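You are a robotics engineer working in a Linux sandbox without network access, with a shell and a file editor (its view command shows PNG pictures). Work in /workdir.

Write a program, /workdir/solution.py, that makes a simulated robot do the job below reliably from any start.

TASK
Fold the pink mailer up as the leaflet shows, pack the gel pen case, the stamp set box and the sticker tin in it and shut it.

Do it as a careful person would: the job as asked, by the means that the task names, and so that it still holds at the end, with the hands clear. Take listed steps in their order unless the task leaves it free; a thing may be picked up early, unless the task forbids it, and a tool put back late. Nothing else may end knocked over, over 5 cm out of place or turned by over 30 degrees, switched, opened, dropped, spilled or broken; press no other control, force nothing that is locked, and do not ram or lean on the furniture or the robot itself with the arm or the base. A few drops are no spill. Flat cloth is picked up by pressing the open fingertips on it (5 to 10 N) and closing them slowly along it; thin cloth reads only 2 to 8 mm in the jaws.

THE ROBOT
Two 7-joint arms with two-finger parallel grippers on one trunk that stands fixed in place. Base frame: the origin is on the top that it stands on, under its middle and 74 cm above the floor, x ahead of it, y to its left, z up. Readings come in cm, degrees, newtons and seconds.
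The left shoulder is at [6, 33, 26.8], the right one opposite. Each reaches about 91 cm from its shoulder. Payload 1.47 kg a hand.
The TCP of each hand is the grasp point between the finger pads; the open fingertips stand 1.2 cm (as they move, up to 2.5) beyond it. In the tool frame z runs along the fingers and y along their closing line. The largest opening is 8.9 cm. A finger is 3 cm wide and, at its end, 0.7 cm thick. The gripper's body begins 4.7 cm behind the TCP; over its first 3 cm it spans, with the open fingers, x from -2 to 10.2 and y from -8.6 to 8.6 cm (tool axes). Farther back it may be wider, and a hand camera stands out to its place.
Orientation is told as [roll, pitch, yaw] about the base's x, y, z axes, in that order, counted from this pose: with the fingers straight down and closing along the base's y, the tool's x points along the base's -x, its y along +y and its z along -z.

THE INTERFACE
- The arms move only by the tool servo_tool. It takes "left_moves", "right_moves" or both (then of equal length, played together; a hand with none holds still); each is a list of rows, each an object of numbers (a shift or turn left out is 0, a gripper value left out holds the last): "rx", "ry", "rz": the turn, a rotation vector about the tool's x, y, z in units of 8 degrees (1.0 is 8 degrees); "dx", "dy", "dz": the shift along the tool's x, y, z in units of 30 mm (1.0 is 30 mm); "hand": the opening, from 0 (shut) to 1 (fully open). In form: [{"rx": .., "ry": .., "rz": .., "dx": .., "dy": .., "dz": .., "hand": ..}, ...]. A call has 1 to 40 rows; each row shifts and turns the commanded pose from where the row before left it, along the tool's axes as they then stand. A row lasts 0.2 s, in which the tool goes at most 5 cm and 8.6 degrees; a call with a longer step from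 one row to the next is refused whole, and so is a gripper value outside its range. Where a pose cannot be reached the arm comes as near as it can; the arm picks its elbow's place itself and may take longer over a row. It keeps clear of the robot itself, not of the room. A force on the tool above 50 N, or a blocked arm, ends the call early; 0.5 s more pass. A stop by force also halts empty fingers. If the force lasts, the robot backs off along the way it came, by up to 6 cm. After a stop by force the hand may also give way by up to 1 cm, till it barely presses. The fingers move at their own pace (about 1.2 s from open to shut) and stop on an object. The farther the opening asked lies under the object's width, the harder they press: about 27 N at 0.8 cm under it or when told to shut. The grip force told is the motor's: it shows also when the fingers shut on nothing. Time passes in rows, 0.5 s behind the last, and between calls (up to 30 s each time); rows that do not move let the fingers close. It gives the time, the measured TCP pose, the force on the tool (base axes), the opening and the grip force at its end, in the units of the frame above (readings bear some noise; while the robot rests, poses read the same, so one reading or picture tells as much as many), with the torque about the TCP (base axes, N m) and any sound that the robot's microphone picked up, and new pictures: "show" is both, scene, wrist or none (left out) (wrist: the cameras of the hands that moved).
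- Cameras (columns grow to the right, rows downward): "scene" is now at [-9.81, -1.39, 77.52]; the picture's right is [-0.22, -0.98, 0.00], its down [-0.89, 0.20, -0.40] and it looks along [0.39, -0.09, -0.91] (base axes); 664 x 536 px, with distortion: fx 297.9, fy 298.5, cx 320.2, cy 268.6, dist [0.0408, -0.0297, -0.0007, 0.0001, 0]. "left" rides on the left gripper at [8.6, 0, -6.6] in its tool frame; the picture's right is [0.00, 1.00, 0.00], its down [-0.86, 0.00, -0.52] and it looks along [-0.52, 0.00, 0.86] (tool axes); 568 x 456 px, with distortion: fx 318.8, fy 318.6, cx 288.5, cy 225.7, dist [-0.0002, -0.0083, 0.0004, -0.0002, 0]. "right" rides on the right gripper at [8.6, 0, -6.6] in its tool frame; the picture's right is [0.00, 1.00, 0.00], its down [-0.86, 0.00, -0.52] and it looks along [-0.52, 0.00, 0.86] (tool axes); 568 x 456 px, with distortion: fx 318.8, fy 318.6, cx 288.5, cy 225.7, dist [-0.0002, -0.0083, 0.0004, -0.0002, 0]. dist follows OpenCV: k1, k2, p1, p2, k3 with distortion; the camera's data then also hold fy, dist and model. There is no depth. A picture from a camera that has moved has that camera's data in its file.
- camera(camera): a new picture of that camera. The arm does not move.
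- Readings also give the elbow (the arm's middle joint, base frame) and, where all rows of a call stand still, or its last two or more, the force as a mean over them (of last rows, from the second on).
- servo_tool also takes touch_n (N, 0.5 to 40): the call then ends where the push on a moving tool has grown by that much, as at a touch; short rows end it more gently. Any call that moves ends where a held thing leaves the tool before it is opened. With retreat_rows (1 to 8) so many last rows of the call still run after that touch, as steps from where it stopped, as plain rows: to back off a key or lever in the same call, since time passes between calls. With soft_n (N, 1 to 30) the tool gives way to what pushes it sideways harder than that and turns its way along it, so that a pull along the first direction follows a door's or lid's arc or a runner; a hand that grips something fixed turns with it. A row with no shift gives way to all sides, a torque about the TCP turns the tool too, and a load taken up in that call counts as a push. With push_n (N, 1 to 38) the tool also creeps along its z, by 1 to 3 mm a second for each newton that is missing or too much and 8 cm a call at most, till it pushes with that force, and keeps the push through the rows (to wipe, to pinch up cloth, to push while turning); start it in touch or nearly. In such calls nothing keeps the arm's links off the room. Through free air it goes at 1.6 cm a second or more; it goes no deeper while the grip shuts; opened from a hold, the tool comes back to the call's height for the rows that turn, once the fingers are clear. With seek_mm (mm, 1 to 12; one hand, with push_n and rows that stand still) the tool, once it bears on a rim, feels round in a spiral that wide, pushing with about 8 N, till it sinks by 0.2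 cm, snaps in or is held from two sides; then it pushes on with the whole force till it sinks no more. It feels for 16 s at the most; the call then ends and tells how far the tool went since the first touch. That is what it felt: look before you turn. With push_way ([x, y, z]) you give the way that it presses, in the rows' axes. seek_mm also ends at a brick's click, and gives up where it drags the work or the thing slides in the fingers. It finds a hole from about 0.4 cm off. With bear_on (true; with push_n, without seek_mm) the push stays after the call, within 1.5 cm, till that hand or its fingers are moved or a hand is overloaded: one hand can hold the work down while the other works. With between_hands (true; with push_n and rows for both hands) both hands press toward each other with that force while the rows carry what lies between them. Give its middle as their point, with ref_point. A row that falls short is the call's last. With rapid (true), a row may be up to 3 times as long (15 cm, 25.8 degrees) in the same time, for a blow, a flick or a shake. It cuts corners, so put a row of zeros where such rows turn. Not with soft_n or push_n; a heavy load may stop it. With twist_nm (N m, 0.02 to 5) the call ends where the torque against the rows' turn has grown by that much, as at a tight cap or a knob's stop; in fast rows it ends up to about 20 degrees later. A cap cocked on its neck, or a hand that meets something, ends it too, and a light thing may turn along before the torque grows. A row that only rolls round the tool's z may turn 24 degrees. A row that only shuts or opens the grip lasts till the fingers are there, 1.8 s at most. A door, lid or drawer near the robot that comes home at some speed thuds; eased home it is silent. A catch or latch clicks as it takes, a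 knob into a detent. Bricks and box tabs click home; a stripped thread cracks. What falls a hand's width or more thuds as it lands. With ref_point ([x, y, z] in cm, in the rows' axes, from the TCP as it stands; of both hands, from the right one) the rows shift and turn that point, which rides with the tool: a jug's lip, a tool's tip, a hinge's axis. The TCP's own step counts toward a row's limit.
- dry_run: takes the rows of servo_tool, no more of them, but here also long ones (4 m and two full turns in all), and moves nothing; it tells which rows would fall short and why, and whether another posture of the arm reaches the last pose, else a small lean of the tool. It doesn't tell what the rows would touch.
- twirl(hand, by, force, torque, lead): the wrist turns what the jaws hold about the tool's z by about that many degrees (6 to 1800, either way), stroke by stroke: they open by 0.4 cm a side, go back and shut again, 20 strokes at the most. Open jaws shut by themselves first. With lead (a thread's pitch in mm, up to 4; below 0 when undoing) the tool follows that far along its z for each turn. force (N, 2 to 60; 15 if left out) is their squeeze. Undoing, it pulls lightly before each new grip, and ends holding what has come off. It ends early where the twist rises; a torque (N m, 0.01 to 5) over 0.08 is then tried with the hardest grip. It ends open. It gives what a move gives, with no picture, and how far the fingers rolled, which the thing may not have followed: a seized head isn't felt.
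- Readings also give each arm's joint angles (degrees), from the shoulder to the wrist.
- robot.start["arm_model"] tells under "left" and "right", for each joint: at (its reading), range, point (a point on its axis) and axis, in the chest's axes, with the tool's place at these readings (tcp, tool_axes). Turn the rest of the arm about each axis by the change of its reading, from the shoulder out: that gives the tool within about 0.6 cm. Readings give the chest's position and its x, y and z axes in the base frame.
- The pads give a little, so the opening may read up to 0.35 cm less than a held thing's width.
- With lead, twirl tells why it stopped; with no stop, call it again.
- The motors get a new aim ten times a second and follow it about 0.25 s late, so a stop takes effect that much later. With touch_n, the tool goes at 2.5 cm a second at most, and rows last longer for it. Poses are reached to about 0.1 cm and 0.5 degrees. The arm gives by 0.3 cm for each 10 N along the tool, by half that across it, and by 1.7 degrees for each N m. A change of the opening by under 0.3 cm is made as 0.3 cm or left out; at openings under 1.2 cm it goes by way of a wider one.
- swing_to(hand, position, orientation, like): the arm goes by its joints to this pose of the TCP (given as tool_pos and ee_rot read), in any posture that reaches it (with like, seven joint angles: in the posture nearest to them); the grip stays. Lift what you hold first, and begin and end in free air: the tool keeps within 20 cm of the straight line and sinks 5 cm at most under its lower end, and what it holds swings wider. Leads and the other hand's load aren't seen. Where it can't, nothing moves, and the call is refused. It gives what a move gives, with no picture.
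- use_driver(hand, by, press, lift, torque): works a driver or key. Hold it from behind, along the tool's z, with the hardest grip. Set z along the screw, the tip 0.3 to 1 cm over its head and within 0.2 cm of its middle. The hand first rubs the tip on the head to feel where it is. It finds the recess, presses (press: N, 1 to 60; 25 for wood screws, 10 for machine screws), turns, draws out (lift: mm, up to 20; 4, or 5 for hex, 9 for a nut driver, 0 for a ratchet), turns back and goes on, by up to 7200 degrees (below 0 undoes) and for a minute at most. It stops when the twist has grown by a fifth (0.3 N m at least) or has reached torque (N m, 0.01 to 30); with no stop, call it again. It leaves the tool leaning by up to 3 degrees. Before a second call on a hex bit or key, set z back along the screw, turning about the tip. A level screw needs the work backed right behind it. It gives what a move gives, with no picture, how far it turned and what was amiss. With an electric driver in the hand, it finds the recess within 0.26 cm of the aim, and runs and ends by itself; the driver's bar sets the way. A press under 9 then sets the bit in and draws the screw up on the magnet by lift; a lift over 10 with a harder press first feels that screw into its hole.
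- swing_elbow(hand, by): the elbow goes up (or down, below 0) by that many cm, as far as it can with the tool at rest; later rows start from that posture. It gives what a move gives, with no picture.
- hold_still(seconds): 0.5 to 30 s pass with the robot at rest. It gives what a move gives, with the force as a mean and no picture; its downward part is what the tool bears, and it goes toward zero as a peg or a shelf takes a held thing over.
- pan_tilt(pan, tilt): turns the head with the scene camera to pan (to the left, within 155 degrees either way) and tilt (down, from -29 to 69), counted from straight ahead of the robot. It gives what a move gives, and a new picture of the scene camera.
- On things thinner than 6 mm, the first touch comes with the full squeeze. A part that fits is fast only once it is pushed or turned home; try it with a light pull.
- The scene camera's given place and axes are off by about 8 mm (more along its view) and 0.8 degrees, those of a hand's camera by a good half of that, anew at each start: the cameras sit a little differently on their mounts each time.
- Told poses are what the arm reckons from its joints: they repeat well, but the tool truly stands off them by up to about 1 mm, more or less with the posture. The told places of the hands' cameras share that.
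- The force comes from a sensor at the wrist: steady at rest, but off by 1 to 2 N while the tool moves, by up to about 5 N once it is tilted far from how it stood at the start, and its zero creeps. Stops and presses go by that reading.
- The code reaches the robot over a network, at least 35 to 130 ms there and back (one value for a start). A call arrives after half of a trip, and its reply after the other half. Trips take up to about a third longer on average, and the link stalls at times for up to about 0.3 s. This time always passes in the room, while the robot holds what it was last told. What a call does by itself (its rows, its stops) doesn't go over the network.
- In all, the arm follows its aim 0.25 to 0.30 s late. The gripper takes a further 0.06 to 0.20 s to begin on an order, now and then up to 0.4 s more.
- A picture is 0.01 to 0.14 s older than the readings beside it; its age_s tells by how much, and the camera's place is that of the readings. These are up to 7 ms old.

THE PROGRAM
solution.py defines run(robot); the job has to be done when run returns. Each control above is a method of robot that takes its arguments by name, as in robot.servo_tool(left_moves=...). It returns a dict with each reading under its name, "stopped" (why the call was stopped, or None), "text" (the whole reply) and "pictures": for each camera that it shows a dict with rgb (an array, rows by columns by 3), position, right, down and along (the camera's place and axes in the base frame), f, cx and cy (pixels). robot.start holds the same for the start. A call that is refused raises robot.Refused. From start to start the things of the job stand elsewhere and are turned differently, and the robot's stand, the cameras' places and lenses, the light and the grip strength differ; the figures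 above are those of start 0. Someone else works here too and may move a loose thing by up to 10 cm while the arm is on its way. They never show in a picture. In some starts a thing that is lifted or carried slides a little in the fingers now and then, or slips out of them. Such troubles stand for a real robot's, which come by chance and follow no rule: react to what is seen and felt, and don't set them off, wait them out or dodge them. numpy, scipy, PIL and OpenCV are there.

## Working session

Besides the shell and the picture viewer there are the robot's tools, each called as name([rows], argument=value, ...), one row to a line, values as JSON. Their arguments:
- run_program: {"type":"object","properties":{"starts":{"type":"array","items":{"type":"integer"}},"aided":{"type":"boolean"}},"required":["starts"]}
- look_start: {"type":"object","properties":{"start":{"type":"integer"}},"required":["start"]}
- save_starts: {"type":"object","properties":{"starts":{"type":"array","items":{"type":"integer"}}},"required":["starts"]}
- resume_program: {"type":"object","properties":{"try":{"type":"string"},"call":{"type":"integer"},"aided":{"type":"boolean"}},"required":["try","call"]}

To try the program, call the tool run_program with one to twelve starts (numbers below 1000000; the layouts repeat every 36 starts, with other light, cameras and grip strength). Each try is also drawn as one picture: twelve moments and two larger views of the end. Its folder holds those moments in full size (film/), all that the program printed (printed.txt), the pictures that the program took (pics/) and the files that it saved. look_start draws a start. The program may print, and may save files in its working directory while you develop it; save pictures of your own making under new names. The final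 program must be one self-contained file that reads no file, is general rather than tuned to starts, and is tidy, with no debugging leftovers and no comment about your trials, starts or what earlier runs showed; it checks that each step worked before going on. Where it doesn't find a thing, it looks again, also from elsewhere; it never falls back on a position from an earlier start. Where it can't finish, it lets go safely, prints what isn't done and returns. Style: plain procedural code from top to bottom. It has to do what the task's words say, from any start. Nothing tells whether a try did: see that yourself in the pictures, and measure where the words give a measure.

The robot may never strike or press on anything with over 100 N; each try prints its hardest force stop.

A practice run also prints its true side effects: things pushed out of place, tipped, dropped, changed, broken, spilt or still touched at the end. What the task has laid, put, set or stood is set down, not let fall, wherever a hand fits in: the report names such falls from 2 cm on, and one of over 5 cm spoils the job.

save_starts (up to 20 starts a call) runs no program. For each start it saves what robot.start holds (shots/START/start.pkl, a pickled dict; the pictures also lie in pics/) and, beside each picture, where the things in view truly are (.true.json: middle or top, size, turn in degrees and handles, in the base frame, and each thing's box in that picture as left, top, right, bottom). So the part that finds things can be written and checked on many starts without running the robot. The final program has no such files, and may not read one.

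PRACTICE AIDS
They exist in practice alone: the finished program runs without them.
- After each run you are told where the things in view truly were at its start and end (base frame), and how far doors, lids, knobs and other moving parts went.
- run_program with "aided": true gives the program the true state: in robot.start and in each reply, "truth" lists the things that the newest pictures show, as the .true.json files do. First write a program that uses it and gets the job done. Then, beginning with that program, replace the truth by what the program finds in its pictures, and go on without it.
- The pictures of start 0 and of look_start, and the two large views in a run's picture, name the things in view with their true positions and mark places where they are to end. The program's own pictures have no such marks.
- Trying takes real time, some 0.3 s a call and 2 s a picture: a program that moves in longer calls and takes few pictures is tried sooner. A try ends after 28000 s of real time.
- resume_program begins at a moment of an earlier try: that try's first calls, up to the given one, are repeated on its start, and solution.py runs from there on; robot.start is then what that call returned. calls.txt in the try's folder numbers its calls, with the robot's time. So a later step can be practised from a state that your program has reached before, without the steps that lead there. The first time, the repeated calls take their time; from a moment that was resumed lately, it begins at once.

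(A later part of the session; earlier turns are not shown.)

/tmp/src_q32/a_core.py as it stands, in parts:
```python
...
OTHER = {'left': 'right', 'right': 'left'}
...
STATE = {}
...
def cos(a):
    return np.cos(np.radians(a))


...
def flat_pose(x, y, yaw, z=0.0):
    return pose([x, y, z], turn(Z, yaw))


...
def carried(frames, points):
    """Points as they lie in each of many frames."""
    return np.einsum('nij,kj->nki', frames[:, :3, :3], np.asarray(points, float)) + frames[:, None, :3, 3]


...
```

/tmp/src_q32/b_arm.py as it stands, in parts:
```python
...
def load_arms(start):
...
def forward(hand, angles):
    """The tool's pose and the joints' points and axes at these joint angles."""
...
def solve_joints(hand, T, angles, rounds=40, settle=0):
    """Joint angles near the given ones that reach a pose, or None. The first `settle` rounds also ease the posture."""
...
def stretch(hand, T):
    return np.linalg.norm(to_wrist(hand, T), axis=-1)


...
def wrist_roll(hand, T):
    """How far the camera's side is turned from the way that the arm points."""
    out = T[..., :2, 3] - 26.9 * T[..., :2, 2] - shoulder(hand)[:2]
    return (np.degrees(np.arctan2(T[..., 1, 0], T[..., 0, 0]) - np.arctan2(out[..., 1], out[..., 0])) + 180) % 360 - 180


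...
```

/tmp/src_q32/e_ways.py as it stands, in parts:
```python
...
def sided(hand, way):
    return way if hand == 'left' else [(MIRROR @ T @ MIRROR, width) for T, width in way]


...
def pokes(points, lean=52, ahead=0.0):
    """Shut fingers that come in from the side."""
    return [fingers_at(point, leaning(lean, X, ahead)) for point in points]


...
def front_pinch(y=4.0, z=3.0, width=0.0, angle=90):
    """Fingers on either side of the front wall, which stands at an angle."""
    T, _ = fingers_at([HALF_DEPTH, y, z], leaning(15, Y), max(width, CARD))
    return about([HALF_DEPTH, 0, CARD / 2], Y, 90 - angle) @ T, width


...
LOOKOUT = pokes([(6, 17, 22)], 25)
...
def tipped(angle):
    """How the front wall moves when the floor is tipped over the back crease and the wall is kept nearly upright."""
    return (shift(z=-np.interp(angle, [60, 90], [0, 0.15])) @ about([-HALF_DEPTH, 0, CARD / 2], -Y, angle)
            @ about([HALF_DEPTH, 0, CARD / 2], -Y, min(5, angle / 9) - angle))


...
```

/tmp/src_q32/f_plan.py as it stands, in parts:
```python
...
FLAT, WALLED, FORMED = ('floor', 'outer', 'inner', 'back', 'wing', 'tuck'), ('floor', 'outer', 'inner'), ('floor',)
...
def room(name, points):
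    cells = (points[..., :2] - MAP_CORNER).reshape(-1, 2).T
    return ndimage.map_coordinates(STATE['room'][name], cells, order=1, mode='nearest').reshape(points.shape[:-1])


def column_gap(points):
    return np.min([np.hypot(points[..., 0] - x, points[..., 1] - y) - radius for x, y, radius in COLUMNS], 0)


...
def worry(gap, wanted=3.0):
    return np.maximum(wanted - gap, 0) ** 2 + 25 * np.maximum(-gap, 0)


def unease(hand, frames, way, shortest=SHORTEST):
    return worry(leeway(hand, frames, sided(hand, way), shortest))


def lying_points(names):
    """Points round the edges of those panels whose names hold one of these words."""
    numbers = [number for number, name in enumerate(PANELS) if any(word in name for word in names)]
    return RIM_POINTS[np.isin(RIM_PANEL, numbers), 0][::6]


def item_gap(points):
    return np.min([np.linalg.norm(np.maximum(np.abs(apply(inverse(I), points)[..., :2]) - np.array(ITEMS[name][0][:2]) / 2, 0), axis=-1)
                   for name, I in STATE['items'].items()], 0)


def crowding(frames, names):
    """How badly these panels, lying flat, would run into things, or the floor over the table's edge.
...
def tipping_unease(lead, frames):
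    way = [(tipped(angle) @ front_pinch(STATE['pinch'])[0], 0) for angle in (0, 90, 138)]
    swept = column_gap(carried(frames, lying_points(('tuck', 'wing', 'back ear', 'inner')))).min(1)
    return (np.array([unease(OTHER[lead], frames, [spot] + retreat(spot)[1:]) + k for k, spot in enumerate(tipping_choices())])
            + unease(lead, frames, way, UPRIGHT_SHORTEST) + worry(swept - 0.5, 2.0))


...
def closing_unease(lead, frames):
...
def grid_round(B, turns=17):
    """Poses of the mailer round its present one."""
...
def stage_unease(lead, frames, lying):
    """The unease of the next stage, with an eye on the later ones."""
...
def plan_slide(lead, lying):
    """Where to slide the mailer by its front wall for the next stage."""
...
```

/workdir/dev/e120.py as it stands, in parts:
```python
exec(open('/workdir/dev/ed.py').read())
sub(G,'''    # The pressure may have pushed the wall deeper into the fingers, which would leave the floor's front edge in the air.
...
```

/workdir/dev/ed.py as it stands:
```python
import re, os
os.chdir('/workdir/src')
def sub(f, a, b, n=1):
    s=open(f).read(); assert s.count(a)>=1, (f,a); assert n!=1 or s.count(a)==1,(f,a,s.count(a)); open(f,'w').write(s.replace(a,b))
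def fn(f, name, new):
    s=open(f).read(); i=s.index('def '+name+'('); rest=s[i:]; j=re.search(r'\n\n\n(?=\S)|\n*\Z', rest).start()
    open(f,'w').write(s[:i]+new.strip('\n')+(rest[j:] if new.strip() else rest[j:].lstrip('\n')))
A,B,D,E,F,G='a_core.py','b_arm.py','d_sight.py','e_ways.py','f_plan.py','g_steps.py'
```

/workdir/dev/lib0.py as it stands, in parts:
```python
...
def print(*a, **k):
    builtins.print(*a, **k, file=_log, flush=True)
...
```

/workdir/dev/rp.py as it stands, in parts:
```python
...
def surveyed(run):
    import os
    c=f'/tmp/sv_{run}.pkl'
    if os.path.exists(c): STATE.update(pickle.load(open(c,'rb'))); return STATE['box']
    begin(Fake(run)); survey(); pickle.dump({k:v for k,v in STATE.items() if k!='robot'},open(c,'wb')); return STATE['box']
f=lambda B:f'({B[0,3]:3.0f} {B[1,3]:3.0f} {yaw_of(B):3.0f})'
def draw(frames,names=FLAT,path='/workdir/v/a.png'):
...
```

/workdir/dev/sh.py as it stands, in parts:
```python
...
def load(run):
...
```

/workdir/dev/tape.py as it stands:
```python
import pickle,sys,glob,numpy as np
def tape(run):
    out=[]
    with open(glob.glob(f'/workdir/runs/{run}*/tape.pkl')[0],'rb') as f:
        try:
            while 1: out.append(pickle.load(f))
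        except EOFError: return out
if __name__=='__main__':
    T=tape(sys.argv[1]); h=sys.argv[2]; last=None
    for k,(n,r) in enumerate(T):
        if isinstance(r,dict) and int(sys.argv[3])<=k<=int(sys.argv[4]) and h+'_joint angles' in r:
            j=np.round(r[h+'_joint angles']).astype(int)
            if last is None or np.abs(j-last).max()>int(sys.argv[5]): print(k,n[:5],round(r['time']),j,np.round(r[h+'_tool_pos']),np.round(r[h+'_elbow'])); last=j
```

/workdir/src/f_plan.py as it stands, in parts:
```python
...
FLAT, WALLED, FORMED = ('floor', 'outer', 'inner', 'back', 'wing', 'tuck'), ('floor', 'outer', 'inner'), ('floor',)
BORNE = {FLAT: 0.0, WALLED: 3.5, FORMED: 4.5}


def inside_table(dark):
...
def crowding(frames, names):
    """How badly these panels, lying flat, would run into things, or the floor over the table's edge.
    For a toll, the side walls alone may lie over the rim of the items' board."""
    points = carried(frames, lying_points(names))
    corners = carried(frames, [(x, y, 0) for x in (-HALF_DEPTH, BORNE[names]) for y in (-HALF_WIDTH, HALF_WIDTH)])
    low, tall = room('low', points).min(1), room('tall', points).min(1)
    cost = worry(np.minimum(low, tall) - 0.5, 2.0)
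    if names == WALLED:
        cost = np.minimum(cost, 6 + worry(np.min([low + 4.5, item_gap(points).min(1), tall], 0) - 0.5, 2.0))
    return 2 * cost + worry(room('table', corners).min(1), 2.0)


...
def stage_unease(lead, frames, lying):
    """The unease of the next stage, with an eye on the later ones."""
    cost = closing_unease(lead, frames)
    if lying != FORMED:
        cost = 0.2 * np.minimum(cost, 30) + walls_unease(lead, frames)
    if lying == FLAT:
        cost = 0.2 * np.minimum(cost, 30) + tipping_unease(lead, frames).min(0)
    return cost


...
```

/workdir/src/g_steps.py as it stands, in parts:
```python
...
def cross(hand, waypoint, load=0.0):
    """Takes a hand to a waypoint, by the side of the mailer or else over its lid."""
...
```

```bash
cd /workdir/dev; (python3 q31.py > /tmp/q31_before.txt 2>&1 &); cat > q41.py <<'E'
from rp import *
st0=pickle.load(open('../shots/0/start.pkl','rb')); load_arms(st0)
print(STATE['arms']['right']['range'])
B=flat_pose(31,-24,-46)
for a in (105,125,138):
    T=B@sided('right',[(tipped(a)@front_pinch(0.5)[0],0)])[0][0]
    q=solve_joints('right',T,np.array([35.2,-69.8,28.9,178.8,25.5,54.6,171.6]))
    print(a,T[:3,3].round(),stretch('right',T).round(1),q.round(),forward('right',q)[1][3].round())
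    for s in (1,-1):
        p=q.copy()
        for k in range(40):
            now,points,axes=forward('right',p)
            J=np.vstack([np.cross(axes,now[:3,3]-points).T,25*axes.T]); n=np.linalg.svd(J)[2][-1]
            if k==0: n=n*np.sign(n[4])*s
            else: n=n*np.sign(n@last)
            last=n; p2=solve_joints('right',T,p+n*6)
            if p2 is None: break
            p=p2
            if k%5==4: print('    ',s,p.round(),forward('right',p)[1][3].round())
E
python3 q41.py
```

```text
[[-175.  175.]
 [-116.  118.]
 [-175.  175.]
 [  -3.  181.]
 [-175.  175.]
 [ -95.  178.]
 [-175.  175.]]Traceback (most recent call last):
  File "/workdir/dev/q41.py", line 8, in <module>
    print(a,T[:3,3].round(),stretch('right',T).round(1),q.round(),forward('right',q)[1][3].round())
                                                        ^^^^^^^
AttributeError: 'NoneType' object has no attribute 'round'
```

```bash
cd /workdir/dev; sed -i "s/^print(STATE\['arms'\].*/STATE['arms']['right']['range'][3]=[-10,220]/" q41.py; python3 q41.py
```

```text
105 [ 24. -18.  16.] 16.1 [ 27. -72.  21. 178.  20.  58. 164.] [-18. -43.  41.]
     1 [ 14. -77.  34. 176.  37.  65. 151.] [-21. -37.  37.]
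     1 [  1. -88.  45. 174.  51.  77. 139.] [-23. -30.  32.]
     1 [ -13. -102.   51.  173.   61.   93.  129.] [-22. -22.  24.]
     1 [ -26. -115.   52.  171.   67.  109.  123.] [-17. -17.  17.]
     1 [ -23. -112.   52.  171.   66.  105.  124.] [-19. -18.  19.]
     1 [ -23. -112.   52.  171.   66.  105.  124.] [-19. -18.  19.]
     1 [ -23. -112.   52.  171.   66.  105.  124.] [-19. -18.  19.]
     1 [ -23. -112.   52.  171.   66.  105.  124.] [-19. -18.  19.]
     -1 [ 37. -70.   9. 178.   6.  56. 174.] [-15. -48.  42.]
     -1 [ 34. -70.  12. 178.   9.  56. 171.] [-16. -47.  42.]
     -1 [ 34. -70.  12. 178.   9.  56. 171.] [-16. -47.  42.]
     -1 [ 34. -70.  12. 178.   9.  56. 171.] [-16. -47.  42.]
     -1 [ 34. -70.  12. 178.   9.  56. 171.] [-16. -47.  42.]
     -1 [ 34. -70.  12. 178.   9.  56. 171.] [-16. -47.  42.]
     -1 [ 34. -70.  12. 178.   9.  56. 171.] [-16. -47.  42.]
     -1 [ 34. -70.  12. 178.   9.  56. 171.] [-16. -47.  42.]
125 [ 21. -16.  15.] 15.1 [ 34. -71.  29. 179.  26.  56. 171.] [-17. -46.  41.]
     1 [ 22. -78.  43. 177.  43.  64. 159.] [-21. -40.  37.]
     1 [  9. -90.  52. 176.  56.  78. 148.] [-24. -34.  30.]
     1 [  -3. -106.   58.  174.   66.   95.  140.] [-23. -27.  21.]
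     1 [  -9. -115.   59.  173.   70.  105.  136.] [-21. -24.  17.]
     1 [  -7. -112.   58.  173.   68.  101.  137.] [-21. -25.  18.]
     1 [  -9. -115.   59.  173.   70.  105.  136.] [-21. -24.  17.]
     1 [  -7. -112.   58.  173.   68.  101.  137.] [-21. -25.  18.]
     1 [  -9. -115.   59.  173.   70.  105.  136.] [-21. -24.  17.]
     -1 [ 34. -71.  29. 179.  26.  56. 171.] [-17. -46.  41.]
     -1 [ 34. -71.  29. 179.  26.  56. 171.] [-17. -46.  41.]
     -1 [ 34. -71.  29. 179.  26.  56. 171.] [-17. -46.  41.]
     -1 [ 34. -71.  29. 179.  26.  56. 171.] [-17. -46.  41.]
     -1 [ 34. -71.  29. 179.  26.  56. 171.] [-17. -46.  41.]
     -1 [ 34. -71.  29. 179.  26.  56. 171.] [-17. -46.  41.]
     -1 [ 34. -71.  29. 179.  26.  56. 171.] [-17. -46.  41.]
     -1 [ 34. -71.  29. 179.  26.  56. 171.] [-17. -46.  41.]
138 [ 20. -14.  13.] 14.3 [ 34. -69.  40. 180.  37.  54. 171.] [-17. -45.  41.]
     1 [ 23. -79.  52. 178.  53.  65. 160.] [-22. -40.  35.]
     1 [ 12. -94.  61. 176.  64.  81. 151.] [-24. -35.  27.]
     1 [   2. -112.   65.  174.   72.   99.  144.] [-22. -29.  18.]
     1 [   2. -112.   65.  174.   72.   99.  144.] [-22. -29.  18.]
     1 [  -0. -116.   66.  174.   74.  103.  143.] [-21. -28.  16.]
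     1 [   2. -112.   65.  174.   72.   99.  144.] [-22. -29.  18.]
     1 [   2. -112.   65.  174.   72.   99.  144.] [-22. -29.  18.]
     1 [  -0. -116.   66.  174.   74.  103.  143.] [-21. -28.  16.]
     -1 [ 34. -69.  40. 180.  37.  54. 171.] [-17. -45.  41.]
     -1 [ 34. -69.  40. 180.  37.  54. 171.] [-17. -45.  41.]
     -1 [ 34. -69.  40. 180.  37.  54. 171.] [-17. -45.  41.]
     -1 [ 34. -69.  40. 180.  37.  54. 171.] [-17. -45.  41.]
     -1 [ 34. -69.  40. 180.  37.  54. 171.] [-17. -45.  41.]
     -1 [ 34. -69.  40. 180.  37.  54. 171.] [-17. -45.  41.]
     -1 [ 34. -69.  40. 180.  37.  54. 171.] [-17. -45.  41.]
     -1 [ 34. -69.  40. 180.  37.  54. 171.] [-17. -45.  41.]
```

```bash
cd /workdir/dev; cat > q42.py <<'E'
from rp import *
import sys
for run in ('118_start551','118_start587'):
  surveyed(run); STATE['pinch']=0.5; STATE['box']=B=flat_pose(27,-22,-51.5); lead='right'
  spots,frames=grid_round(B)
  crowded=crowding(frames,FLAT); k=np.where(crowded<25)[0]; F=frames[k]; S=spots.reshape(-1,3)[k]
  tip=tipping_unease(lead,F).min(0); cost=stage_unease(lead,F,FLAT)
  x,y,yaw=S.T; askew=(yaw/25)**2+(np.maximum(33-x,0)/5)**2+(np.maximum(np.abs(y)-30,0)/12)**2
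  st=stretch(lead,F@sided(lead,[(tipped(138)@front_pinch(0.5)[0],0)])[0][0])
  lo=unease('left',F,LOOKOUT); lo2=unease('left',F,pokes([(4,21,24)],25))
  roll=np.max([np.abs(wrist_roll(lead,F@sided(lead,[(tipped(a)@front_pinch(0.5)[0],0)])[0][0])) for a in (0,90,138)],0)
  tot=cost+crowded[k]+askew
  for i in np.argsort(tot)[:22]: print(S[i].round(),'tot %.1f tip %.1f crowd %.1f askew %.1f stretch %.1f roll %.0f look %.0f %.0f'%(tot[i],tip[i],crowded[k][i],askew[i],st[i],roll[i],lo[i],lo2[i]))
  print()
E
python3 q42.py; cat /tmp/q31_before.txt
```

```text
[ 32. -24. -46.] tot 19.5 tip 8.0 crowd 2.1 askew 3.4 stretch 14.6 roll 170 look 1 1
[27.  4. 32.] tot 21.6 tip 9.9 crowd 2.6 askew 3.1 stretch 18.9 roll 118 look 133 304
[ 30. -22. -40.] tot 21.7 tip 9.1 crowd 3.7 askew 2.9 stretch 13.8 roll 168 look 0 0
[ 32. -24. -40.] tot 23.5 tip 10.6 crowd 4.2 askew 2.6 stretch 13.2 roll 169 look 0 0
[ 32. -12.   8.] tot 26.5 tip 12.7 crowd 7.6 askew 0.2 stretch 12.6 roll 128 look 0 0
[ 33. -24. -46.] tot 27.6 tip 2.9 crowd 15.4 askew 3.3 stretch 15.0 roll 167 look 5 4
[34. -8. 32.] tot 27.7 tip 12.2 crowd 7.8 askew 1.7 stretch 17.2 roll 86 look 0 0
[26.  0. 26.] tot 28.9 tip 19.5 crowd 0.0 askew 3.4 stretch 16.4 roll 129 look 63 223
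[ 32. -25. -46.] tot 29.5 tip 8.0 crowd 12.1 askew 3.4 stretch 13.6 roll 165 look 4 2
[ 21.  -8. -88.] tot 30.3 tip 4.5 crowd 1.8 askew 18.0 stretch 36.1 roll 114 look 3 33
[26.  5. 32.] tot 30.8 tip 20.5 crowd 0.4 askew 3.9 stretch 19.5 roll 123 look 200 364
[26.  4. 32.] tot 31.7 tip 21.7 crowd 0.0 askew 3.9 stretch 18.4 roll 121 look 191 376
[ 20.  -8. -88.] tot 35.0 tip 9.3 crowd 0.1 askew 19.5 stretch 35.9 roll 110 look 0 7
[ 22. -10. -82.] tot 36.7 tip 8.4 crowd 7.2 askew 15.0 stretch 33.7 roll 129 look 3 25
[ 21. -10. -88.] tot 37.5 tip 12.3 crowd 1.2 askew 18.0 stretch 34.7 roll 115 look 7 63
[32. -8. 14.] tot 40.6 tip 31.5 crowd 2.7 askew 0.4 stretch 13.8 roll 122 look 0 0
[ 33. -10.  20.] tot 42.0 tip 30.2 crowd 5.1 askew 0.7 stretch 14.2 roll 102 look 0 0
[ 21.  -7. -88.] tot 42.3 tip 11.0 crowd 7.3 askew 18.0 stretch 37.5 roll 112 look 1 8
[30. -1. 20.] tot 43.5 tip 30.8 crowd 5.6 askew 1.0 stretch 17.3 roll 128 look 0 1
[ 32. -22. -46.] tot 43.6 tip 29.0 crowd 5.2 askew 3.4 stretch 15.6 roll 174 look 0 0
[27.  5. 32.] tot 44.0 tip 31.2 crowd 3.7 askew 3.1 stretch 20.1 roll 120 look 141 295
[ 18.  -8. -82.] tot 44.3 tip 14.9 crowd 3.8 askew 19.6 stretch 34.7 roll 114 look 0 0

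survey [0.59, 0.64, 0.48]
survey [0.59, 0.67, 0.5]
[ 32. -24. -46.] tot 21.8 tip 8.0 crowd 4.4 askew 3.4 stretch 14.6 roll 170 look 1 1
[ 32. -24. -40.] tot 26.2 tip 10.6 crowd 6.9 askew 2.6 stretch 13.2 roll 169 look 0 0
[26.  0. 26.] tot 28.9 tip 19.5 crowd 0.0 askew 3.4 stretch 16.4 roll 129 look 63 223
[26.  5. 32.] tot 31.9 tip 20.5 crowd 1.4 askew 3.9 stretch 19.5 roll 123 look 200 364
[26.  4. 32.] tot 32.6 tip 21.7 crowd 0.9 askew 3.9 stretch 18.4 roll 121 look 191 376
[ 33. -24. -46.] tot 35.3 tip 2.8 crowd 23.2 askew 3.3 stretch 15.0 roll 167 look 5 4
[ 32. -25. -46.] tot 36.3 tip 8.0 crowd 18.9 askew 3.4 stretch 13.6 roll 165 look 4 2
[34. -8. 32.] tot 37.4 tip 12.3 crowd 17.5 askew 1.7 stretch 17.2 roll 86 look 0 0
[ 20.  -8. -88.] tot 37.7 tip 9.3 crowd 2.9 askew 19.5 stretch 35.9 roll 110 look 0 7
[ 21.  -8. -88.] tot 39.3 tip 4.5 crowd 10.8 askew 18.0 stretch 36.1 roll 114 look 3 33
[27.  4. 32.] tot 41.2 tip 9.9 crowd 22.2 askew 3.1 stretch 18.9 roll 118 look 133 304
[28.  0. 20.] tot 46.1 tip 36.3 crowd 2.4 askew 1.5 stretch 17.8 roll 133 look 0 7
[ 30. -24. -40.] tot 47.3 tip 35.9 crowd 2.6 askew 2.9 stretch 12.8 roll 164 look 0 0
[ 21. -10. -88.] tot 47.4 tip 12.2 crowd 11.3 askew 18.0 stretch 34.7 roll 115 look 7 63
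[27. -1. 26.] tot 47.5 tip 38.9 crowd 0.0 askew 2.6 stretch 15.9 roll 123 look 7 149
[ 30. -25. -46.] tot 51.1 tip 39.4 crowd 2.0 askew 3.7 stretch 13.3 roll 168 look 1 0
[ 20. -10. -88.] tot 53.3 tip 27.5 crowd 0.3 askew 19.5 stretch 34.5 roll 111 look 3 29
[ 30. -24. -46.] tot 54.7 tip 43.6 crowd 1.3 askew 3.7 stretch 14.2 roll 173 look 0 0
[30. -6. 14.] tot 55.3 tip 40.9 crowd 7.8 askew 0.7 stretch 14.8 roll 132 look 0 0
[ 18.  -8. -88.] tot 56.0 tip 27.5 crowd 1.3 askew 21.2 stretch 35.8 roll 105 look 0 3
[ 16.  -8. -82.] tot 57.3 tip 25.1 crowd 4.7 askew 21.5 stretch 34.7 roll 109 look 0 0
[27.  0. 26.] tot 58.6 tip 49.7 crowd 0.3 askew 2.6 stretch 16.9 roll 125 look 17 163

 0 ( 29 -28  35) r  5 p0.5 |( 44 -26   5) u 0 c 0 |stay u 0 |( 42 -26  -1) u 0 c 0 |stay u 0
 1 ( 34 -19  -6) r  0 p4.0 |( 40 -19  -0) u 0 c 0 |stay u 0 |stay u 0 |stay u 0
```

```bash
cd /workdir/dev; cat > q43.py <<'E'
from rp import *
from tape import tape
import inspect
f_=open('/workdir/runs/118_start551/tape.pkl','rb'); T=[]
try:
    while True: T.append(pickle.load(f_))
except EOFError: pass
for k in range(120,143):
    m,o=T[k]
    print(k,m,np.round(o['right_tool_pos'],2),np.round(o['right_ee_rot'],1),np.round(o['right_wrist_force']),np.round(o['right_joint angles']))
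print(T[138][1]['text'][:900])
E
python3 q43.py; cat /tmp/q31_before.txt
```

```text
120 servo_tool [ 30.28 -28.31   5.29] [ 16.  -14.5  34.5] [-1.  1.  4.] [ 19. -25. -24. 175.  25.  29. 119.]
121 servo_tool [ 30.28 -28.35   5.29] [ 15.8 -15.   34.5] [-0. -0.  5.] [ 19. -25. -24. 175.  25.  28. 118.]
122 servo_tool [ 35.35 -29.39   5.26] [ 16.2 -14.9  40.4] [-2. -0.  4.] [ 26. -11. -31. 163.  32.  32. 106.]
123 servo_tool [ 34.48 -28.46   5.44] [  0.2 -15.5  44.4] [ 0. -1.  4.] [ 21. -20. -16. 175.  21.  13. 122.]
124 servo_tool [ 34.47 -28.45   5.44] [  0.2 -15.5  44.4] [ 1. -1.  4.] [ 22. -20. -16. 175.  21.  13. 122.]
 0 ( 29 -28  35) r  5 p0.5 |( 44 -26   5) u 0 c 0 |stay u 0 |( 42 -26  -1) u 0 c 0 |stay u 0
 1 ( 34 -19  -6) r  0 p4.0 |( 40 -19  -0) u 0 c 0 |stay u 0 |stay u 0 |stay u 0
 2 ( 30 -11  35) r  0 p4.0 |( 40 -17  -1) u 0 c 0 |stay u 0 |stay u 0 |stay u 0
 3 ( 68 -44  16) r480 p4.0 |( 59 -48  -8) u 2 c 1 |stay u 2 |( 36 -33  22) u12 c16 |( 30 -35  -8) u 3 c 1
Traceback (most recent call last):
  File "/workdir/dev/q43.py", line 10, in <module>
    print(k,m,np.round(o['right_tool_pos'],2),np.round(o['right_ee_rot'],1),np.round(o['right_wrist_force']),np.round(o['right_joint angles']))
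                       ~^^^^^^^^^^^^^^^^^^
KeyError: 'right_tool_pos'
```

```bash
cd /workdir/dev; sed -i "s/^    m,o=T\[k\]/    m,o=T[k]\n    if 'right_tool_pos' not in o: continue/" q43.py; python3 q43.py
```

```text
120 servo_tool [ 30.28 -28.31   5.29] [ 16.  -14.5  34.5] [-1.  1.  4.] [ 19. -25. -24. 175.  25.  29. 119.]
121 servo_tool [ 30.28 -28.35   5.29] [ 15.8 -15.   34.5] [-0. -0.  5.] [ 19. -25. -24. 175.  25.  28. 118.]
122 servo_tool [ 35.35 -29.39   5.26] [ 16.2 -14.9  40.4] [-2. -0.  4.] [ 26. -11. -31. 163.  32.  32. 106.]
123 servo_tool [ 34.48 -28.46   5.44] [  0.2 -15.5  44.4] [ 0. -1.  4.] [ 21. -20. -16. 175.  21.  13. 122.]
124 servo_tool [ 34.47 -28.45   5.44] [  0.2 -15.5  44.4] [ 1. -1.  4.] [ 22. -20. -16. 175.  21.  13. 122.]
126 servo_tool [ 34.45 -28.44   5.42] [  0.2 -15.4  44.4] [-1. -1.  4.] [ 21. -20. -16. 174.  20.  13. 122.]
127 servo_tool [ 34.45 -28.44   5.41] [  0.2 -15.3  44.5] [-1. -0.  4.] [ 21. -19. -15. 174.  20.  13. 122.]
128 servo_tool [ 34.47 -28.44   5.47] [  0.2 -15.4  44.5] [1. 0. 4.] [ 21. -20. -16. 174.  20.  13. 122.]
129 servo_tool [ 34.47 -28.44   5.47] [  0.2 -15.4  44.5] [-2. -1.  6.] [ 21. -20. -15. 174.  20.  13. 122.]
130 servo_tool [ 34.47 -28.44   5.47] [  0.2 -15.3  44.5] [ 0. -0.  4.] [ 21. -20. -15. 174.  20.  13. 122.]
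131 servo_tool [ 24.2  -18.13  16.74] [ -6.6 -15.2  45.9] [ 10. -12.  11.] [ 24. -72.  24. 177.  23.  58. 161.]
132 servo_tool [ 24.2  -18.12  16.73] [ -6.5 -15.2  45.9] [  7. -15.  14.] [ 23. -72.  25. 177.  24.  59. 160.]
133 servo_tool [ 24.2  -18.12  16.73] [ -6.5 -15.2  45.9] [  6. -15.  16.] [ 22. -73.  26. 177.  25.  59. 159.]
134 servo_tool [ 24.01 -17.66  16.62] [ -5.7 -15.4  45.8] [ 0.  1. 11.] [ 23. -72.  26. 177.  26.  59. 159.]
135 servo_tool [ 24.   -17.66  16.62] [ -5.6 -15.4  45.9] [ 0.  1. 11.] [ 23. -72.  26. 177.  26.  59. 159.]
136 servo_tool [ 22.58 -16.27  15.97] [ -5.6 -15.5  46.1] [-1.  1. 10.] [ 25. -74.  32. 177.  31.  60. 162.]
137 servo_tool [ 21.36 -15.13  15.  ] [ -5.5 -15.6  46.4] [-2.  2.  9.] [ 35. -70.  28. 179.  25.  55. 171.]
138 servo_tool [ 21.27 -14.99  14.88] [ -5.5 -15.6  46.4] [-2.  2.  8.] [ 35. -70.  29. 179.  26.  55. 172.]
139 servo_tool [ 34.14 -28.63   6.48] [ -0.3 -14.6  44.2] [-1.  1.  2.] [  8. -23.  -0. 174.  27.  18. 119.]
140 servo_tool [ 34.23 -28.77   4.99] [  0.3 -14.8  44.1] [-1.  0.  4.] [ 13. -18.  -4. 174.  33.  14. 114.]
141 servo_tool [ 34.22 -28.77   4.97] [  0.3 -14.8  44.1] [-0.  0.  3.] [ 13. -18.  -4. 174.  33.  14. 114.]
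time: 225.1
left_tool_pos: [49.83, -10.81, 26.05]
left_ee_rot: [24.9, -0.2, 135.0]
left_wrist_force: [-0.9, 0.2, 0.2]
left_ft_torque: [-0.03, -0.12, 0.04]
left_gripper_width: 0.0
left_gripper_force: 22.3
left_joint angles: [35.7, 32.7, 0.2, 69.1, 24.6, 83.3, -13.1]
left_elbow: [22.4, 21.2, 48.59]
right_tool_pos: [21.27, -14.99, 14.88]
right_ee_rot: [-5.5, -15.6, 46.4]
right_wrist_force: [-2.1, 2.0, 7.7]
right_ft_torque: [-0.03, -0.07, 0.1]
right_gripper_width: 0.32
right_gripper_force: 24.6
right_joint angles: [35.2, -69.8, 28.9, 178.8, 25.5, 54.6, 171.6]
right_elbow: [-16.59, -45.91, 41.18]
right hand out of reach, approached as far as the arm can: row 1 (row 1: the arm would meet the robot's body; short by 0.9 cm and 0.0 degrees)
right joints allow a turn about the tool's z of: [0.0, -360.0]
chest position: [-0.0, 0.01, 26.81]
chest axes: [[1.0, 0.0, 0.0001], [0.0, 1.0, 0.0], [-0.0001,
```

```bash
cd /workdir/dev; cat > q44.py <<'E'
from rp import *
surveyed('118_start551'); STATE['pinch']=0.5; STATE['box']=B=flat_pose(31.5,-24,-46); lead='right'
spots,frames=grid_round(B)
for lying in (WALLED,FORMED):
  crowded=crowding(frames,lying); k=np.where(crowded<25)[0]; F=frames[k]; S=spots.reshape(-1,3)[k]
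  cost=stage_unease(lead,F,lying)
  x,y,yaw=S.T; askew=(yaw/25)**2+(np.maximum(33-x,0)/5)**2+(np.maximum(np.abs(y)-30,0)/12)**2
  tot=cost+crowded[k]+askew
  o=np.argsort(tot)[:14]; cl=closing_unease(lead,F[o])
  lid=column_gap(carried(F[o],[(-5.8-23.5*cos(66),y,0) for y in (-9,0,9)]+[(-5.8-18.5*cos(66),y,0) for y in (-14,14)])).min(1)
  for n,i in enumerate(o): print(S[i].round(),'tot %.1f cost %.1f crowd %.1f askew %.1f closing %.0f lidgap %.1f look %.0f %.0f'%(tot[i],cost[i],crowded[k][i],askew[i],cl[n],lid[n],unease('left',F[i:i+1],LOOKOUT)[0],unease('right',F[i:i+1],LOOKOUT)[0]))
  print()
  STATE['pinch']=4.0; spots,frames=grid_round(flat_pose(*S[o[0]]))
draw([(flat_pose(30,24,-10),WALLED+('back',))])
E
python3 q44.py; cat /tmp/q31_before.txt
```

```text
[ 30.  24. -10.] tot 8.4 cost 7.9 crowd 0.0 askew 0.5 closing 11 lidgap 4.4 look 0 0
[ 28.  24. -10.] tot 11.0 cost 10.0 crowd 0.0 askew 1.0 closing 20 lidgap 3.0 look 0 0
[ 32.  24. -10.] tot 13.3 cost 10.7 crowd 2.3 askew 0.2 closing 7 lidgap 5.9 look 0 0
[ 30.  24. -16.] tot 19.1 cost 18.4 crowd 0.0 askew 0.8 closing 2 lidgap 4.1 look 0 0
[ 32.  24. -16.] tot 19.8 cost 19.3 crowd 0.0 askew 0.5 closing 3 lidgap 5.4 look 0 0
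[ 27.  24. -10.] tot 26.3 cost 24.7 crowd 0.0 askew 1.6 closing 25 lidgap 1.6 look 0 0
[ 33.  22. -16.] tot 26.3 cost 22.7 crowd 3.2 askew 0.4 closing 6 lidgap 7.4 look 0 0
[ 32.  22. -16.] tot 28.0 cost 27.5 crowd 0.0 askew 0.5 closing 8 lidgap 6.1 look 0 0
[32. 24. -4.] tot 33.9 cost 17.4 crowd 16.4 askew 0.1 closing 14 lidgap 4.6 look 0 0
[ 33.  24. -16.] tot 35.1 cost 32.8 crowd 1.9 askew 0.4 closing 3 lidgap 6.8 look 0 0
[30. 24. -4.] tot 37.0 cost 33.1 crowd 3.5 askew 0.4 closing 33 lidgap 3.1 look 0 0
[ 32.  22. -10.] tot 37.9 cost 33.9 crowd 3.7 askew 0.2 closing 46 lidgap 5.7 look 0 0
[ 30.  22. -10.] tot 37.9 cost 37.4 crowd 0.0 askew 0.5 closing 59 lidgap 4.2 look 0 0
[ 34.  24. -22.] tot 38.1 cost 35.6 crowd 1.7 askew 0.8 closing 4 lidgap 8.3 look 0 0

[33. 32.  2.] tot 0.6 cost 0.5 crowd 0.0 askew 0.0 closing 1 lidgap 5.5 look 0 0
[34. 32. -4.] tot 0.6 cost 0.5 crowd 0.0 askew 0.0 closing 1 lidgap 6.9 look 0 0
[33. 32. -4.] tot 0.6 cost 0.5 crowd 0.0 askew 0.0 closing 1 lidgap 5.4 look 0 0
[34. 33.  2.] tot 0.6 cost 0.5 crowd 0.0 askew 0.1 closing 1 lidgap 6.9 look 0 0
[33. 33.  2.] tot 0.6 cost 0.5 crowd 0.0 askew 0.1 closing 1 lidgap 5.4 look 0 0
[33. 30.  2.] tot 0.6 cost 0.6 crowd 0.0 askew 0.0 closing 1 lidgap 5.9 look 0 0
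[36. 33. -4.] tot 0.6 cost 0.5 crowd 0.0 askew 0.1 closing 1 lidgap 8.4 look 0 0
[34. 33. -4.] tot 0.6 cost 0.5 crowd 0.0 askew 0.1 closing 1 lidgap 6.9 look 0 0
[32. 30.  2.] tot 0.6 cost 0.5 crowd 0.0 askew 0.1 closing 1 lidgap 4.4 look 0 0
[32. 28.  2.] tot 0.6 cost 0.5 crowd 0.0 askew 0.1 closing 1 lidgap 4.3 look 0 0
[32. 32.  2.] tot 0.7 cost 0.5 crowd 0.0 askew 0.1 closing 1 lidgap 4.1 look 0 0
[32. 30. -4.] tot 0.7 cost 0.5 crowd 0.0 askew 0.1 closing 1 lidgap 4.1 look 0 0
[33. 32.  8.] tot 0.7 cost 0.6 crowd 0.0 askew 0.1 closing 1 lidgap 5.5 look 0 0
[34. 34.  2.] tot 0.7 cost 0.5 crowd 0.0 askew 0.1 closing 1 lidgap 6.9 look 0 0

 0 ( 29 -28  35) r  5 p0.5 |( 44 -26   5) u 0 c 0 |stay u 0 |( 42 -26  -1) u 0 c 0 |stay u 0
 1 ( 34 -19  -6) r  0 p4.0 |( 40 -19  -0) u 0 c 0 |stay u 0 |stay u 0 |stay u 0
 2 ( 30 -11  35) r  0 p4.0 |( 40 -17  -1) u 0 c 0 |stay u 0 |stay u 0 |stay u 0
 3 ( 68 -44  16) r480 p4.0 |( 59 -48  -8) u 2 c 1 |stay u 2 |( 36 -33  22) u12 c16 |( 30 -35  -8) u 3 c 1
 4 ( 26 -30   4) r  0 p4.0 |( 41 -20  -2) u 0 c 0 |stay u 0 |( 37 -26  -2) u 0 c 0 |stay u 2
 5 ( 30 -32  23) r  3 p0.5 |( 44 -31   5) u 0 c 0 |stay u 0 |( 43 -29  -1) u 0 c 0 |stay u 0
```

View /workdir/runs/118_start551/film.png

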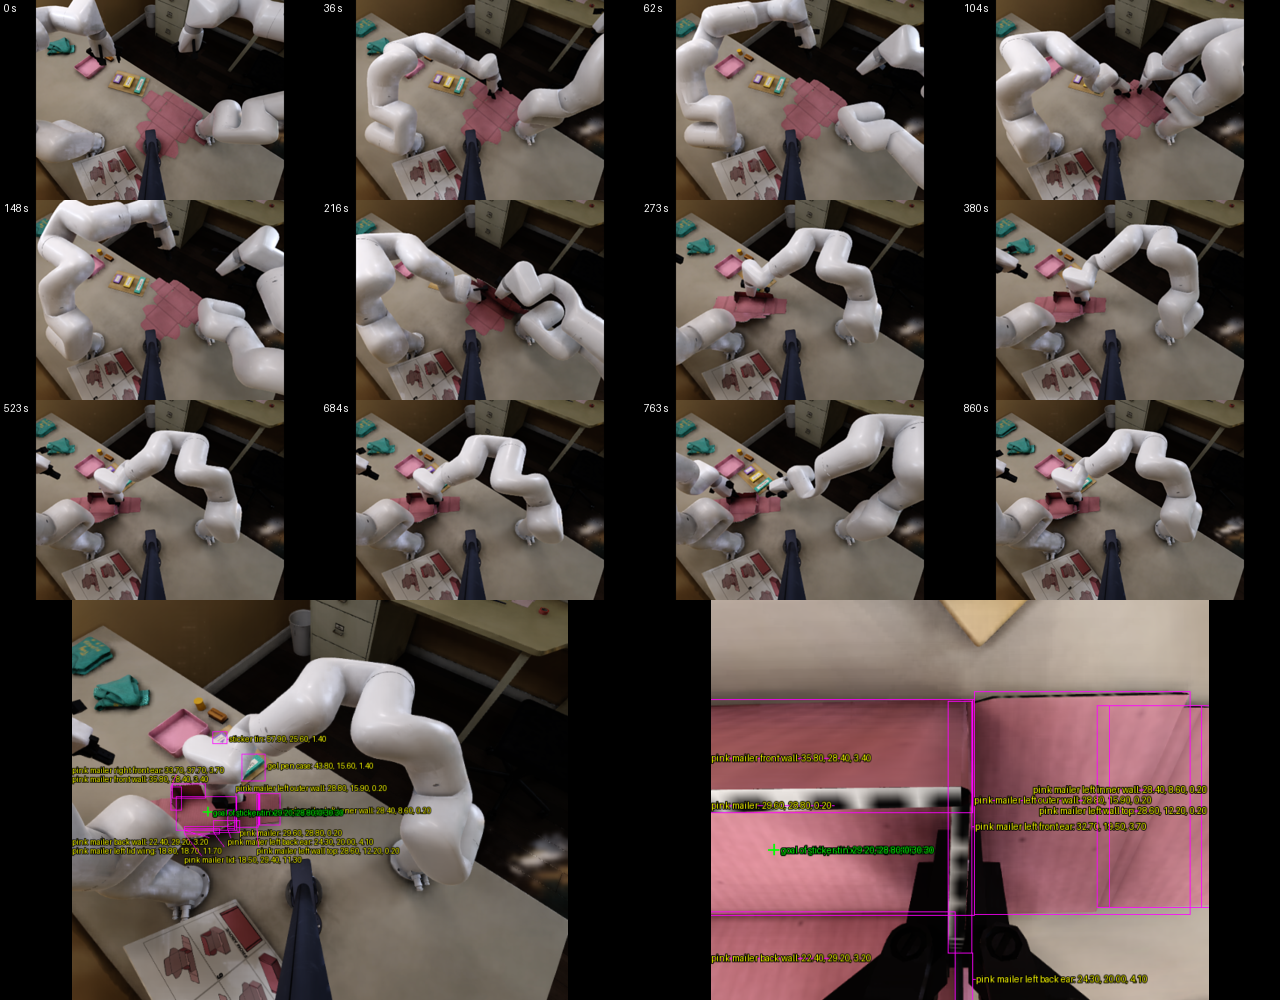

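```bash
cd /workdir/dev; cat > q45.py <<'E'
from rp import *
f_=open('/workdir/runs/118_start551/tape.pkl','rb'); T=[]
try:
    while True: T.append(pickle.load(f_))
except EOFError: pass
last=None
for k,(m,o) in enumerate(T):
    if isinstance(o,dict) and o.get('truth'):
        tr=o['truth']; tr=tr if isinstance(tr,list) else sum((v for v in tr.values() if isinstance(v,list)),[])
        for t in tr:
            if t.get('name')=='order board':
                s=str({a:b for a,b in t.items() if a in('middle','turn','turned')})
                if s!=last: print(k,s); last=s
surveyed('118_start551'); STATE['pinch']=0.5; STATE['box']=B=flat_pose(31,-24,-46)
path=plan_slide('right',WALLED)
print([f(b) for b in path]); print(crowding(np.array(path),WALLED).round())
draw([(b,WALLED) for b in [B]+path[3::6]+path[-1:]])
E
python3 q45.py
```

```text
0 {}
['( 30 -23 -44)', '( 28 -22 -40)', '( 26 -22 -34)', '( 26 -21 -28)', '( 24 -20 -22)', '( 24 -20 -16)', '( 24 -18 -12)', '( 24 -16 -10)', '( 24 -15 -10)', '( 24 -14 -10)', '( 24 -12 -10)', '( 24 -10 -10)', '( 24  -9 -10)', '( 24  -8 -10)', '( 24  -6 -10)', '( 24  -4 -10)', '( 24  -3 -10)', '( 24  -2 -10)', '( 24   0 -10)', '( 24   2 -10)', '( 24   3 -10)', '( 24   4 -10)', '( 24   6 -10)', '( 24   8 -10)', '( 24   9 -10)', '( 24  10 -10)', '( 24  12 -10)', '( 25  14 -10)', '( 26  15 -10)', '( 27  16 -10)', '( 28  18 -10)', '( 28  20 -10)', '( 29  21 -10)', '( 30  22 -10)', '( 30  24 -10)']
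[25.  6.  2.  1.  1.  0.  0.  0.  0.  0.  0.  0.  0.  0.  0.  0.  0.  0.
  0.  0.  0.  0.  0.  0.  0.  0.  0.  0.  0.  0.  0.  0.  0.  0.  0.]
```

View /workdir/v/a.png

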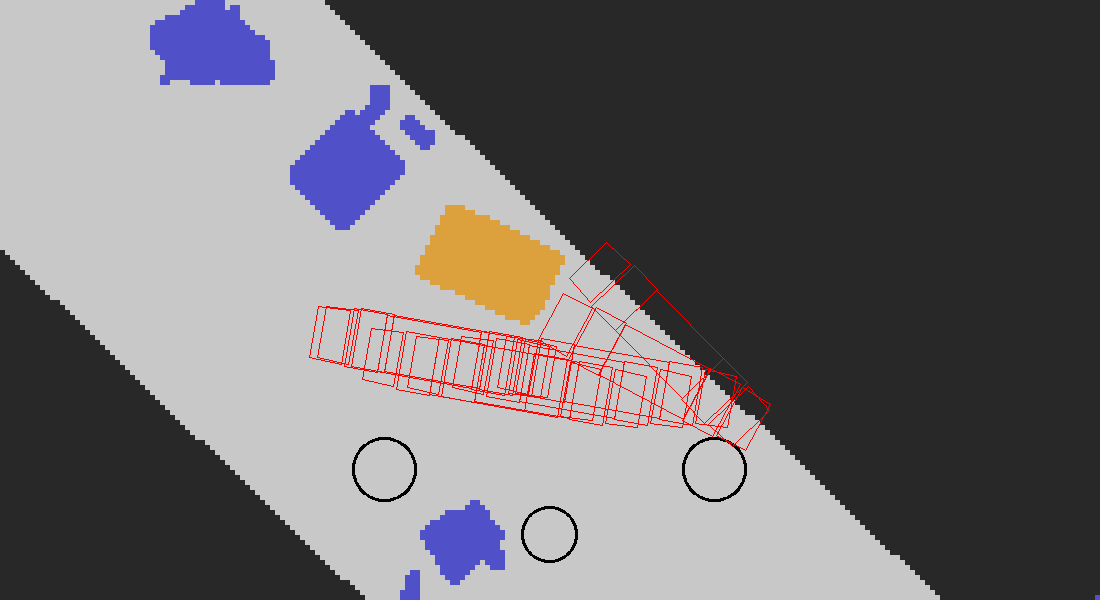

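```bash
cd /workdir/dev; cat > q46.py <<'E'
import pickle,sys,glob
f_=open(glob.glob(f'/workdir/runs/{sys.argv[1]}*/tape.pkl')[0],'rb'); T=[]
try:
    while True: T.append(pickle.load(f_))
except EOFError: pass
last=None
def walk(x):
    if isinstance(x,dict):
        if 'order board' in str(x.get('name','')): yield x
        else:
            for v in x.values(): yield from walk(v)
    elif isinstance(x,list):
        for v in x: yield from walk(v)
for k,(m,o) in enumerate(T):
    if isinstance(o,dict) and o.get('truth'):
        for t in walk(o['truth']):
            s=str({a:b for a,b in t.items() if 'box' not in a and 'cam' not in a and 'pic' not in a})[:200]
            if s!=last: print(k,s); last=s
            break
E
python3 q46.py 118_start551 | head -20
```

```text
0 {'name': 'order board', 'centre': [45.7, 11.4, 0.3], 'size': [16.0, 26.0, 0.6], 'yaw': 155.0, 'tilt': 0, 'foot_top_z': [0.0, 0.6]}
144 {'name': 'order board', 'centre': [49.3, 19.6, 0.3], 'size': [16.0, 26.0, 0.6], 'yaw': 131.0, 'tilt': 0, 'foot_top_z': [0.0, 0.6]}
145 {'name': 'order board', 'centre': [51.1, 20.4, 0.3], 'size': [16.0, 26.0, 0.6], 'yaw': 128.0, 'tilt': 0, 'foot_top_z': [0.0, 0.6]}
148 {'name': 'order board', 'centre': [51.3, 20.4, 0.3], 'size': [16.0, 26.0, 0.6], 'yaw': 128.0, 'tilt': 0, 'foot_top_z': [0.0, 0.6]}
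152 {'name': 'order board', 'centre': [51.5, 20.4, 0.3], 'size': [16.0, 26.0, 0.6], 'yaw': 128.0, 'tilt': 0, 'foot_top_z': [0.0, 0.6]}
```

```bash
cd /workdir/dev; cat > e121.py <<'E'
exec(open('/workdir/dev/ed.py').read())
sub(F,"""BORNE = {FLAT: 0.0, WALLED: 3.5, FORMED: 4.5}
""","""BORNE = {FLAT: 0.0, WALLED: 3.5, FORMED: 4.5}
UNDER_LEANING_LID = [(-15.4, y, 0) for y in (-9, 0, 9)] + [(-13.3, y, 0) for y in (-14, 14)]
""")
sub(F,"""        cost = np.minimum(cost, 6 + worry(np.min([low + 4.5, item_gap(points).min(1), tall], 0) - 0.5, 2.0))
""","""        cost = np.minimum(cost, 6 + worry(np.min([low + 4.5, item_gap(points).min(1), tall], 0) - 0.5, 2.0))
        cost += worry(column_gap(carried(frames, UNDER_LEANING_LID)).min(1) - 1, 2.0)
""")
sub(F,"""tipping_unease(lead, frames).min(0)
    return cost""","""tipping_unease(lead, frames).min(0) + unease(OTHER[lead], frames, LOOKOUT) / 8
    return cost""")
E
python3 e121.py; cat > q45.py <<'E'
from rp import *
for run in ('118_start587','118_start551'):
    surveyed(run); STATE['pinch']=0.5; STATE['box']=B=flat_pose(31.5,-24,-46)
    path=plan_slide('right',WALLED); P=np.array(path)
    print([f(b) for b in path]); print(crowding(P,WALLED).round())
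    print(column_gap(carried(P,UNDER_LEANING_LID)).min(1).round(1)); print(room('low',carried(P,lying_points(WALLED))).min(1).round(1)); print(item_gap(carried(P,lying_points(WALLED))).min(1).round(1))
draw([(b,WALLED) for b in [B]+path[3::6]+path[-1:]])
E
python3 q45.py; cat /tmp/q31_before.txt
```

```text
['( 30 -23 -46)', '( 28 -22 -44)', '( 27 -22 -40)', '( 26 -21 -36)', '( 24 -20 -32)', '( 22 -18 -28)', '( 22 -16 -22)', '( 21 -15 -18)', '( 21 -14 -16)', '( 21 -12 -16)', '( 21 -10 -16)', '( 21  -9 -16)', '( 22  -8 -14)', '( 22  -6 -12)', '( 22  -4 -10)', '( 22  -3 -10)', '( 22  -2 -10)', '( 22   0 -10)', '( 22   2 -10)', '( 22   3 -10)', '( 22   4 -10)', '( 22   6 -10)', '( 22   8 -10)', '( 23   9 -10)', '( 24  10 -10)', '( 25  12 -10)', '( 26  14 -10)', '( 26  15 -10)', '( 28  16 -10)', '( 28  18 -10)', '( 28  20 -10)', '( 28  21 -10)', '( 28  22 -10)', '( 28  24 -10)']
[57.  7.  4.  3.  5.  3.  3.  4.  1.  0.  0.  0.  0.  0.  0.  0.  0.  0.
  0.  0.  0.  0.  0.  0.  0.  0.  0.  0.  0.  0.  0.  1.  0.  0.]
[4.6 3.9 2.7 2.2 2.4 2.8 2.5 2.7 3.5 5.  6.5 8.  8.6 8.7 8.9 8.8 8.9 8.7
 8.1 7.7 7.4 6.1 4.8 3.8 3.4 3.4 3.6 3.2 3.  2.8 2.8 2.6 2.7 3. ]
[1.1 1.2 1.2 1.5 1.1 1.4 1.3 1.1 2.  2.7 2.7 3.1 3.2 3.4 3.8 3.9 4.5 4.6
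 4.9 5.2 5.3 5.8 5.9 5.7 5.  4.2 3.6 3.2 2.5 2.2 2.1 2.2 2.7 3.3]
[4.3 4.4 4.3 4.  3.6 3.2 2.7 2.2 3.1 3.7 3.8 4.2 4.2 4.6 4.8 5.  5.6 5.7
 6.1 6.2 6.5 6.9 7.  6.9 6.  5.4 4.6 4.4 3.5 3.3 3.3 3.2 3.8 4.3]
['( 30 -23 -46)', '( 28 -22 -44)', '( 27 -22 -40)', '( 26 -21 -36)', '( 24 -20 -32)', '( 22 -18 -28)', '( 22 -16 -22)', '( 22 -15 -18)', '( 22 -14 -14)', '( 24 -12 -12)', '( 24 -10 -10)', '( 24  -9 -10)', '( 24  -8 -10)', '( 24  -6 -10)', '( 24  -4 -10)', '( 24  -3 -10)', '( 24  -2 -10)', '( 24   0 -10)', '( 24   2 -10)', '( 24   3 -10)', '( 24   4 -10)', '( 24   6 -10)', '( 24   8 -10)', '( 24   9 -10)', '( 24  10 -10)', '( 25  12 -10)', '( 26  14 -10)', '( 27  15 -10)', '( 28  16 -10)', '( 28  18 -10)', '( 28  20 -10)', '( 29  21 -10)', '( 30  22 -10)', '( 30  24 -10)']
[47.  3.  2.  2.  2.  3.  3.  2.  0.  0.  0.  0.  0.  0.  0.  0.  0.  0.
  0.  0.  0.  0.  0.  0.  0.  0.  0.  0.  0.  0.  0.  0.  0.  0.]
[ 4.6  3.9  2.7  2.2  2.4  2.8  2.5  2.6  2.8  3.9  5.   6.5  7.9  9.4
 10.4 10.3 10.4 10.1  9.5  9.1  8.1  6.8  5.6  4.5  3.8  3.4  3.6  3.5
  3.5  3.2  2.8  3.1  3.7  4.4]
[1.9 2.  1.7 2.1 1.6 1.4 1.4 1.6 2.8 2.4 2.8 2.6 2.8 3.3 3.3 3.8 4.  4.3
 4.7 4.8 5.2 5.3 5.6 6.  5.6 5.5 4.6 4.  3.  3.  3.1 2.9 3.1 2.9]
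[4.1 4.1 4.1 3.7 3.5 2.9 2.6 2.8 4.  3.6 4.1 3.8 4.1 4.5 4.6 5.1 5.3 5.6
 5.9 6.  6.5 6.6 6.9 7.2 6.8 6.8 5.9 5.3 4.3 4.3 4.4 4.2 4.3 4.1]
 0 ( 29 -28  35) r  5 p0.5 |( 44 -26   5) u 0 c 0 |stay u 0 |( 42 -26  -1) u 0 c 0 |stay u 0
 1 ( 34 -19  -6) r  0 p4.0 |( 40 -19  -0) u 0 c 0 |stay u 0 |stay u 0 |stay u 0
 2 ( 30 -11  35) r  0 p4.0 |( 40 -17  -1) u 0 c 0 |stay u 0 |stay u 0 |stay u 0
 3 ( 68 -44  16) r480 p4.0 |( 59 -48  -8) u 2 c 1 |stay u 2 |( 36 -33  22) u12 c16 |( 30 -35  -8) u 3 c 1
 4 ( 26 -30   4) r  0 p4.0 |( 41 -20  -2) u 0 c 0 |stay u 0 |( 37 -26  -2) u 0 c 0 |stay u 2
 5 ( 30 -32  23) r  3 p0.5 |( 44 -31   5) u 0 c 0 |stay u 0 |( 43 -29  -1) u 0 c 0 |stay u 0
 6 ( 20   9  40) l  6 p0.5 |( 38  18  -2) u 2 c 2 |stay u 2 |( 34  24  -2) u 2 c 0 |stay u 1
 7 ( 37 -55  14) r  4 p0.5 |( 46 -46  -4) u 0 c 0 |stay u 0 |( 43 -25  -4) u 0 c 0 |( 40 -45   8) u 0 c 0
 8 ( 29 -22 -17) r  0 p4.0 |( 41 -22  -5) u 0 c 0 |stay u 0 |stay u 0 |stay u 0
 9 ( 40 -24   7) r  0 p4.0 |( 42 -21   1) u 0 c 0 |stay u 0 |stay u 0 |stay u 0
```

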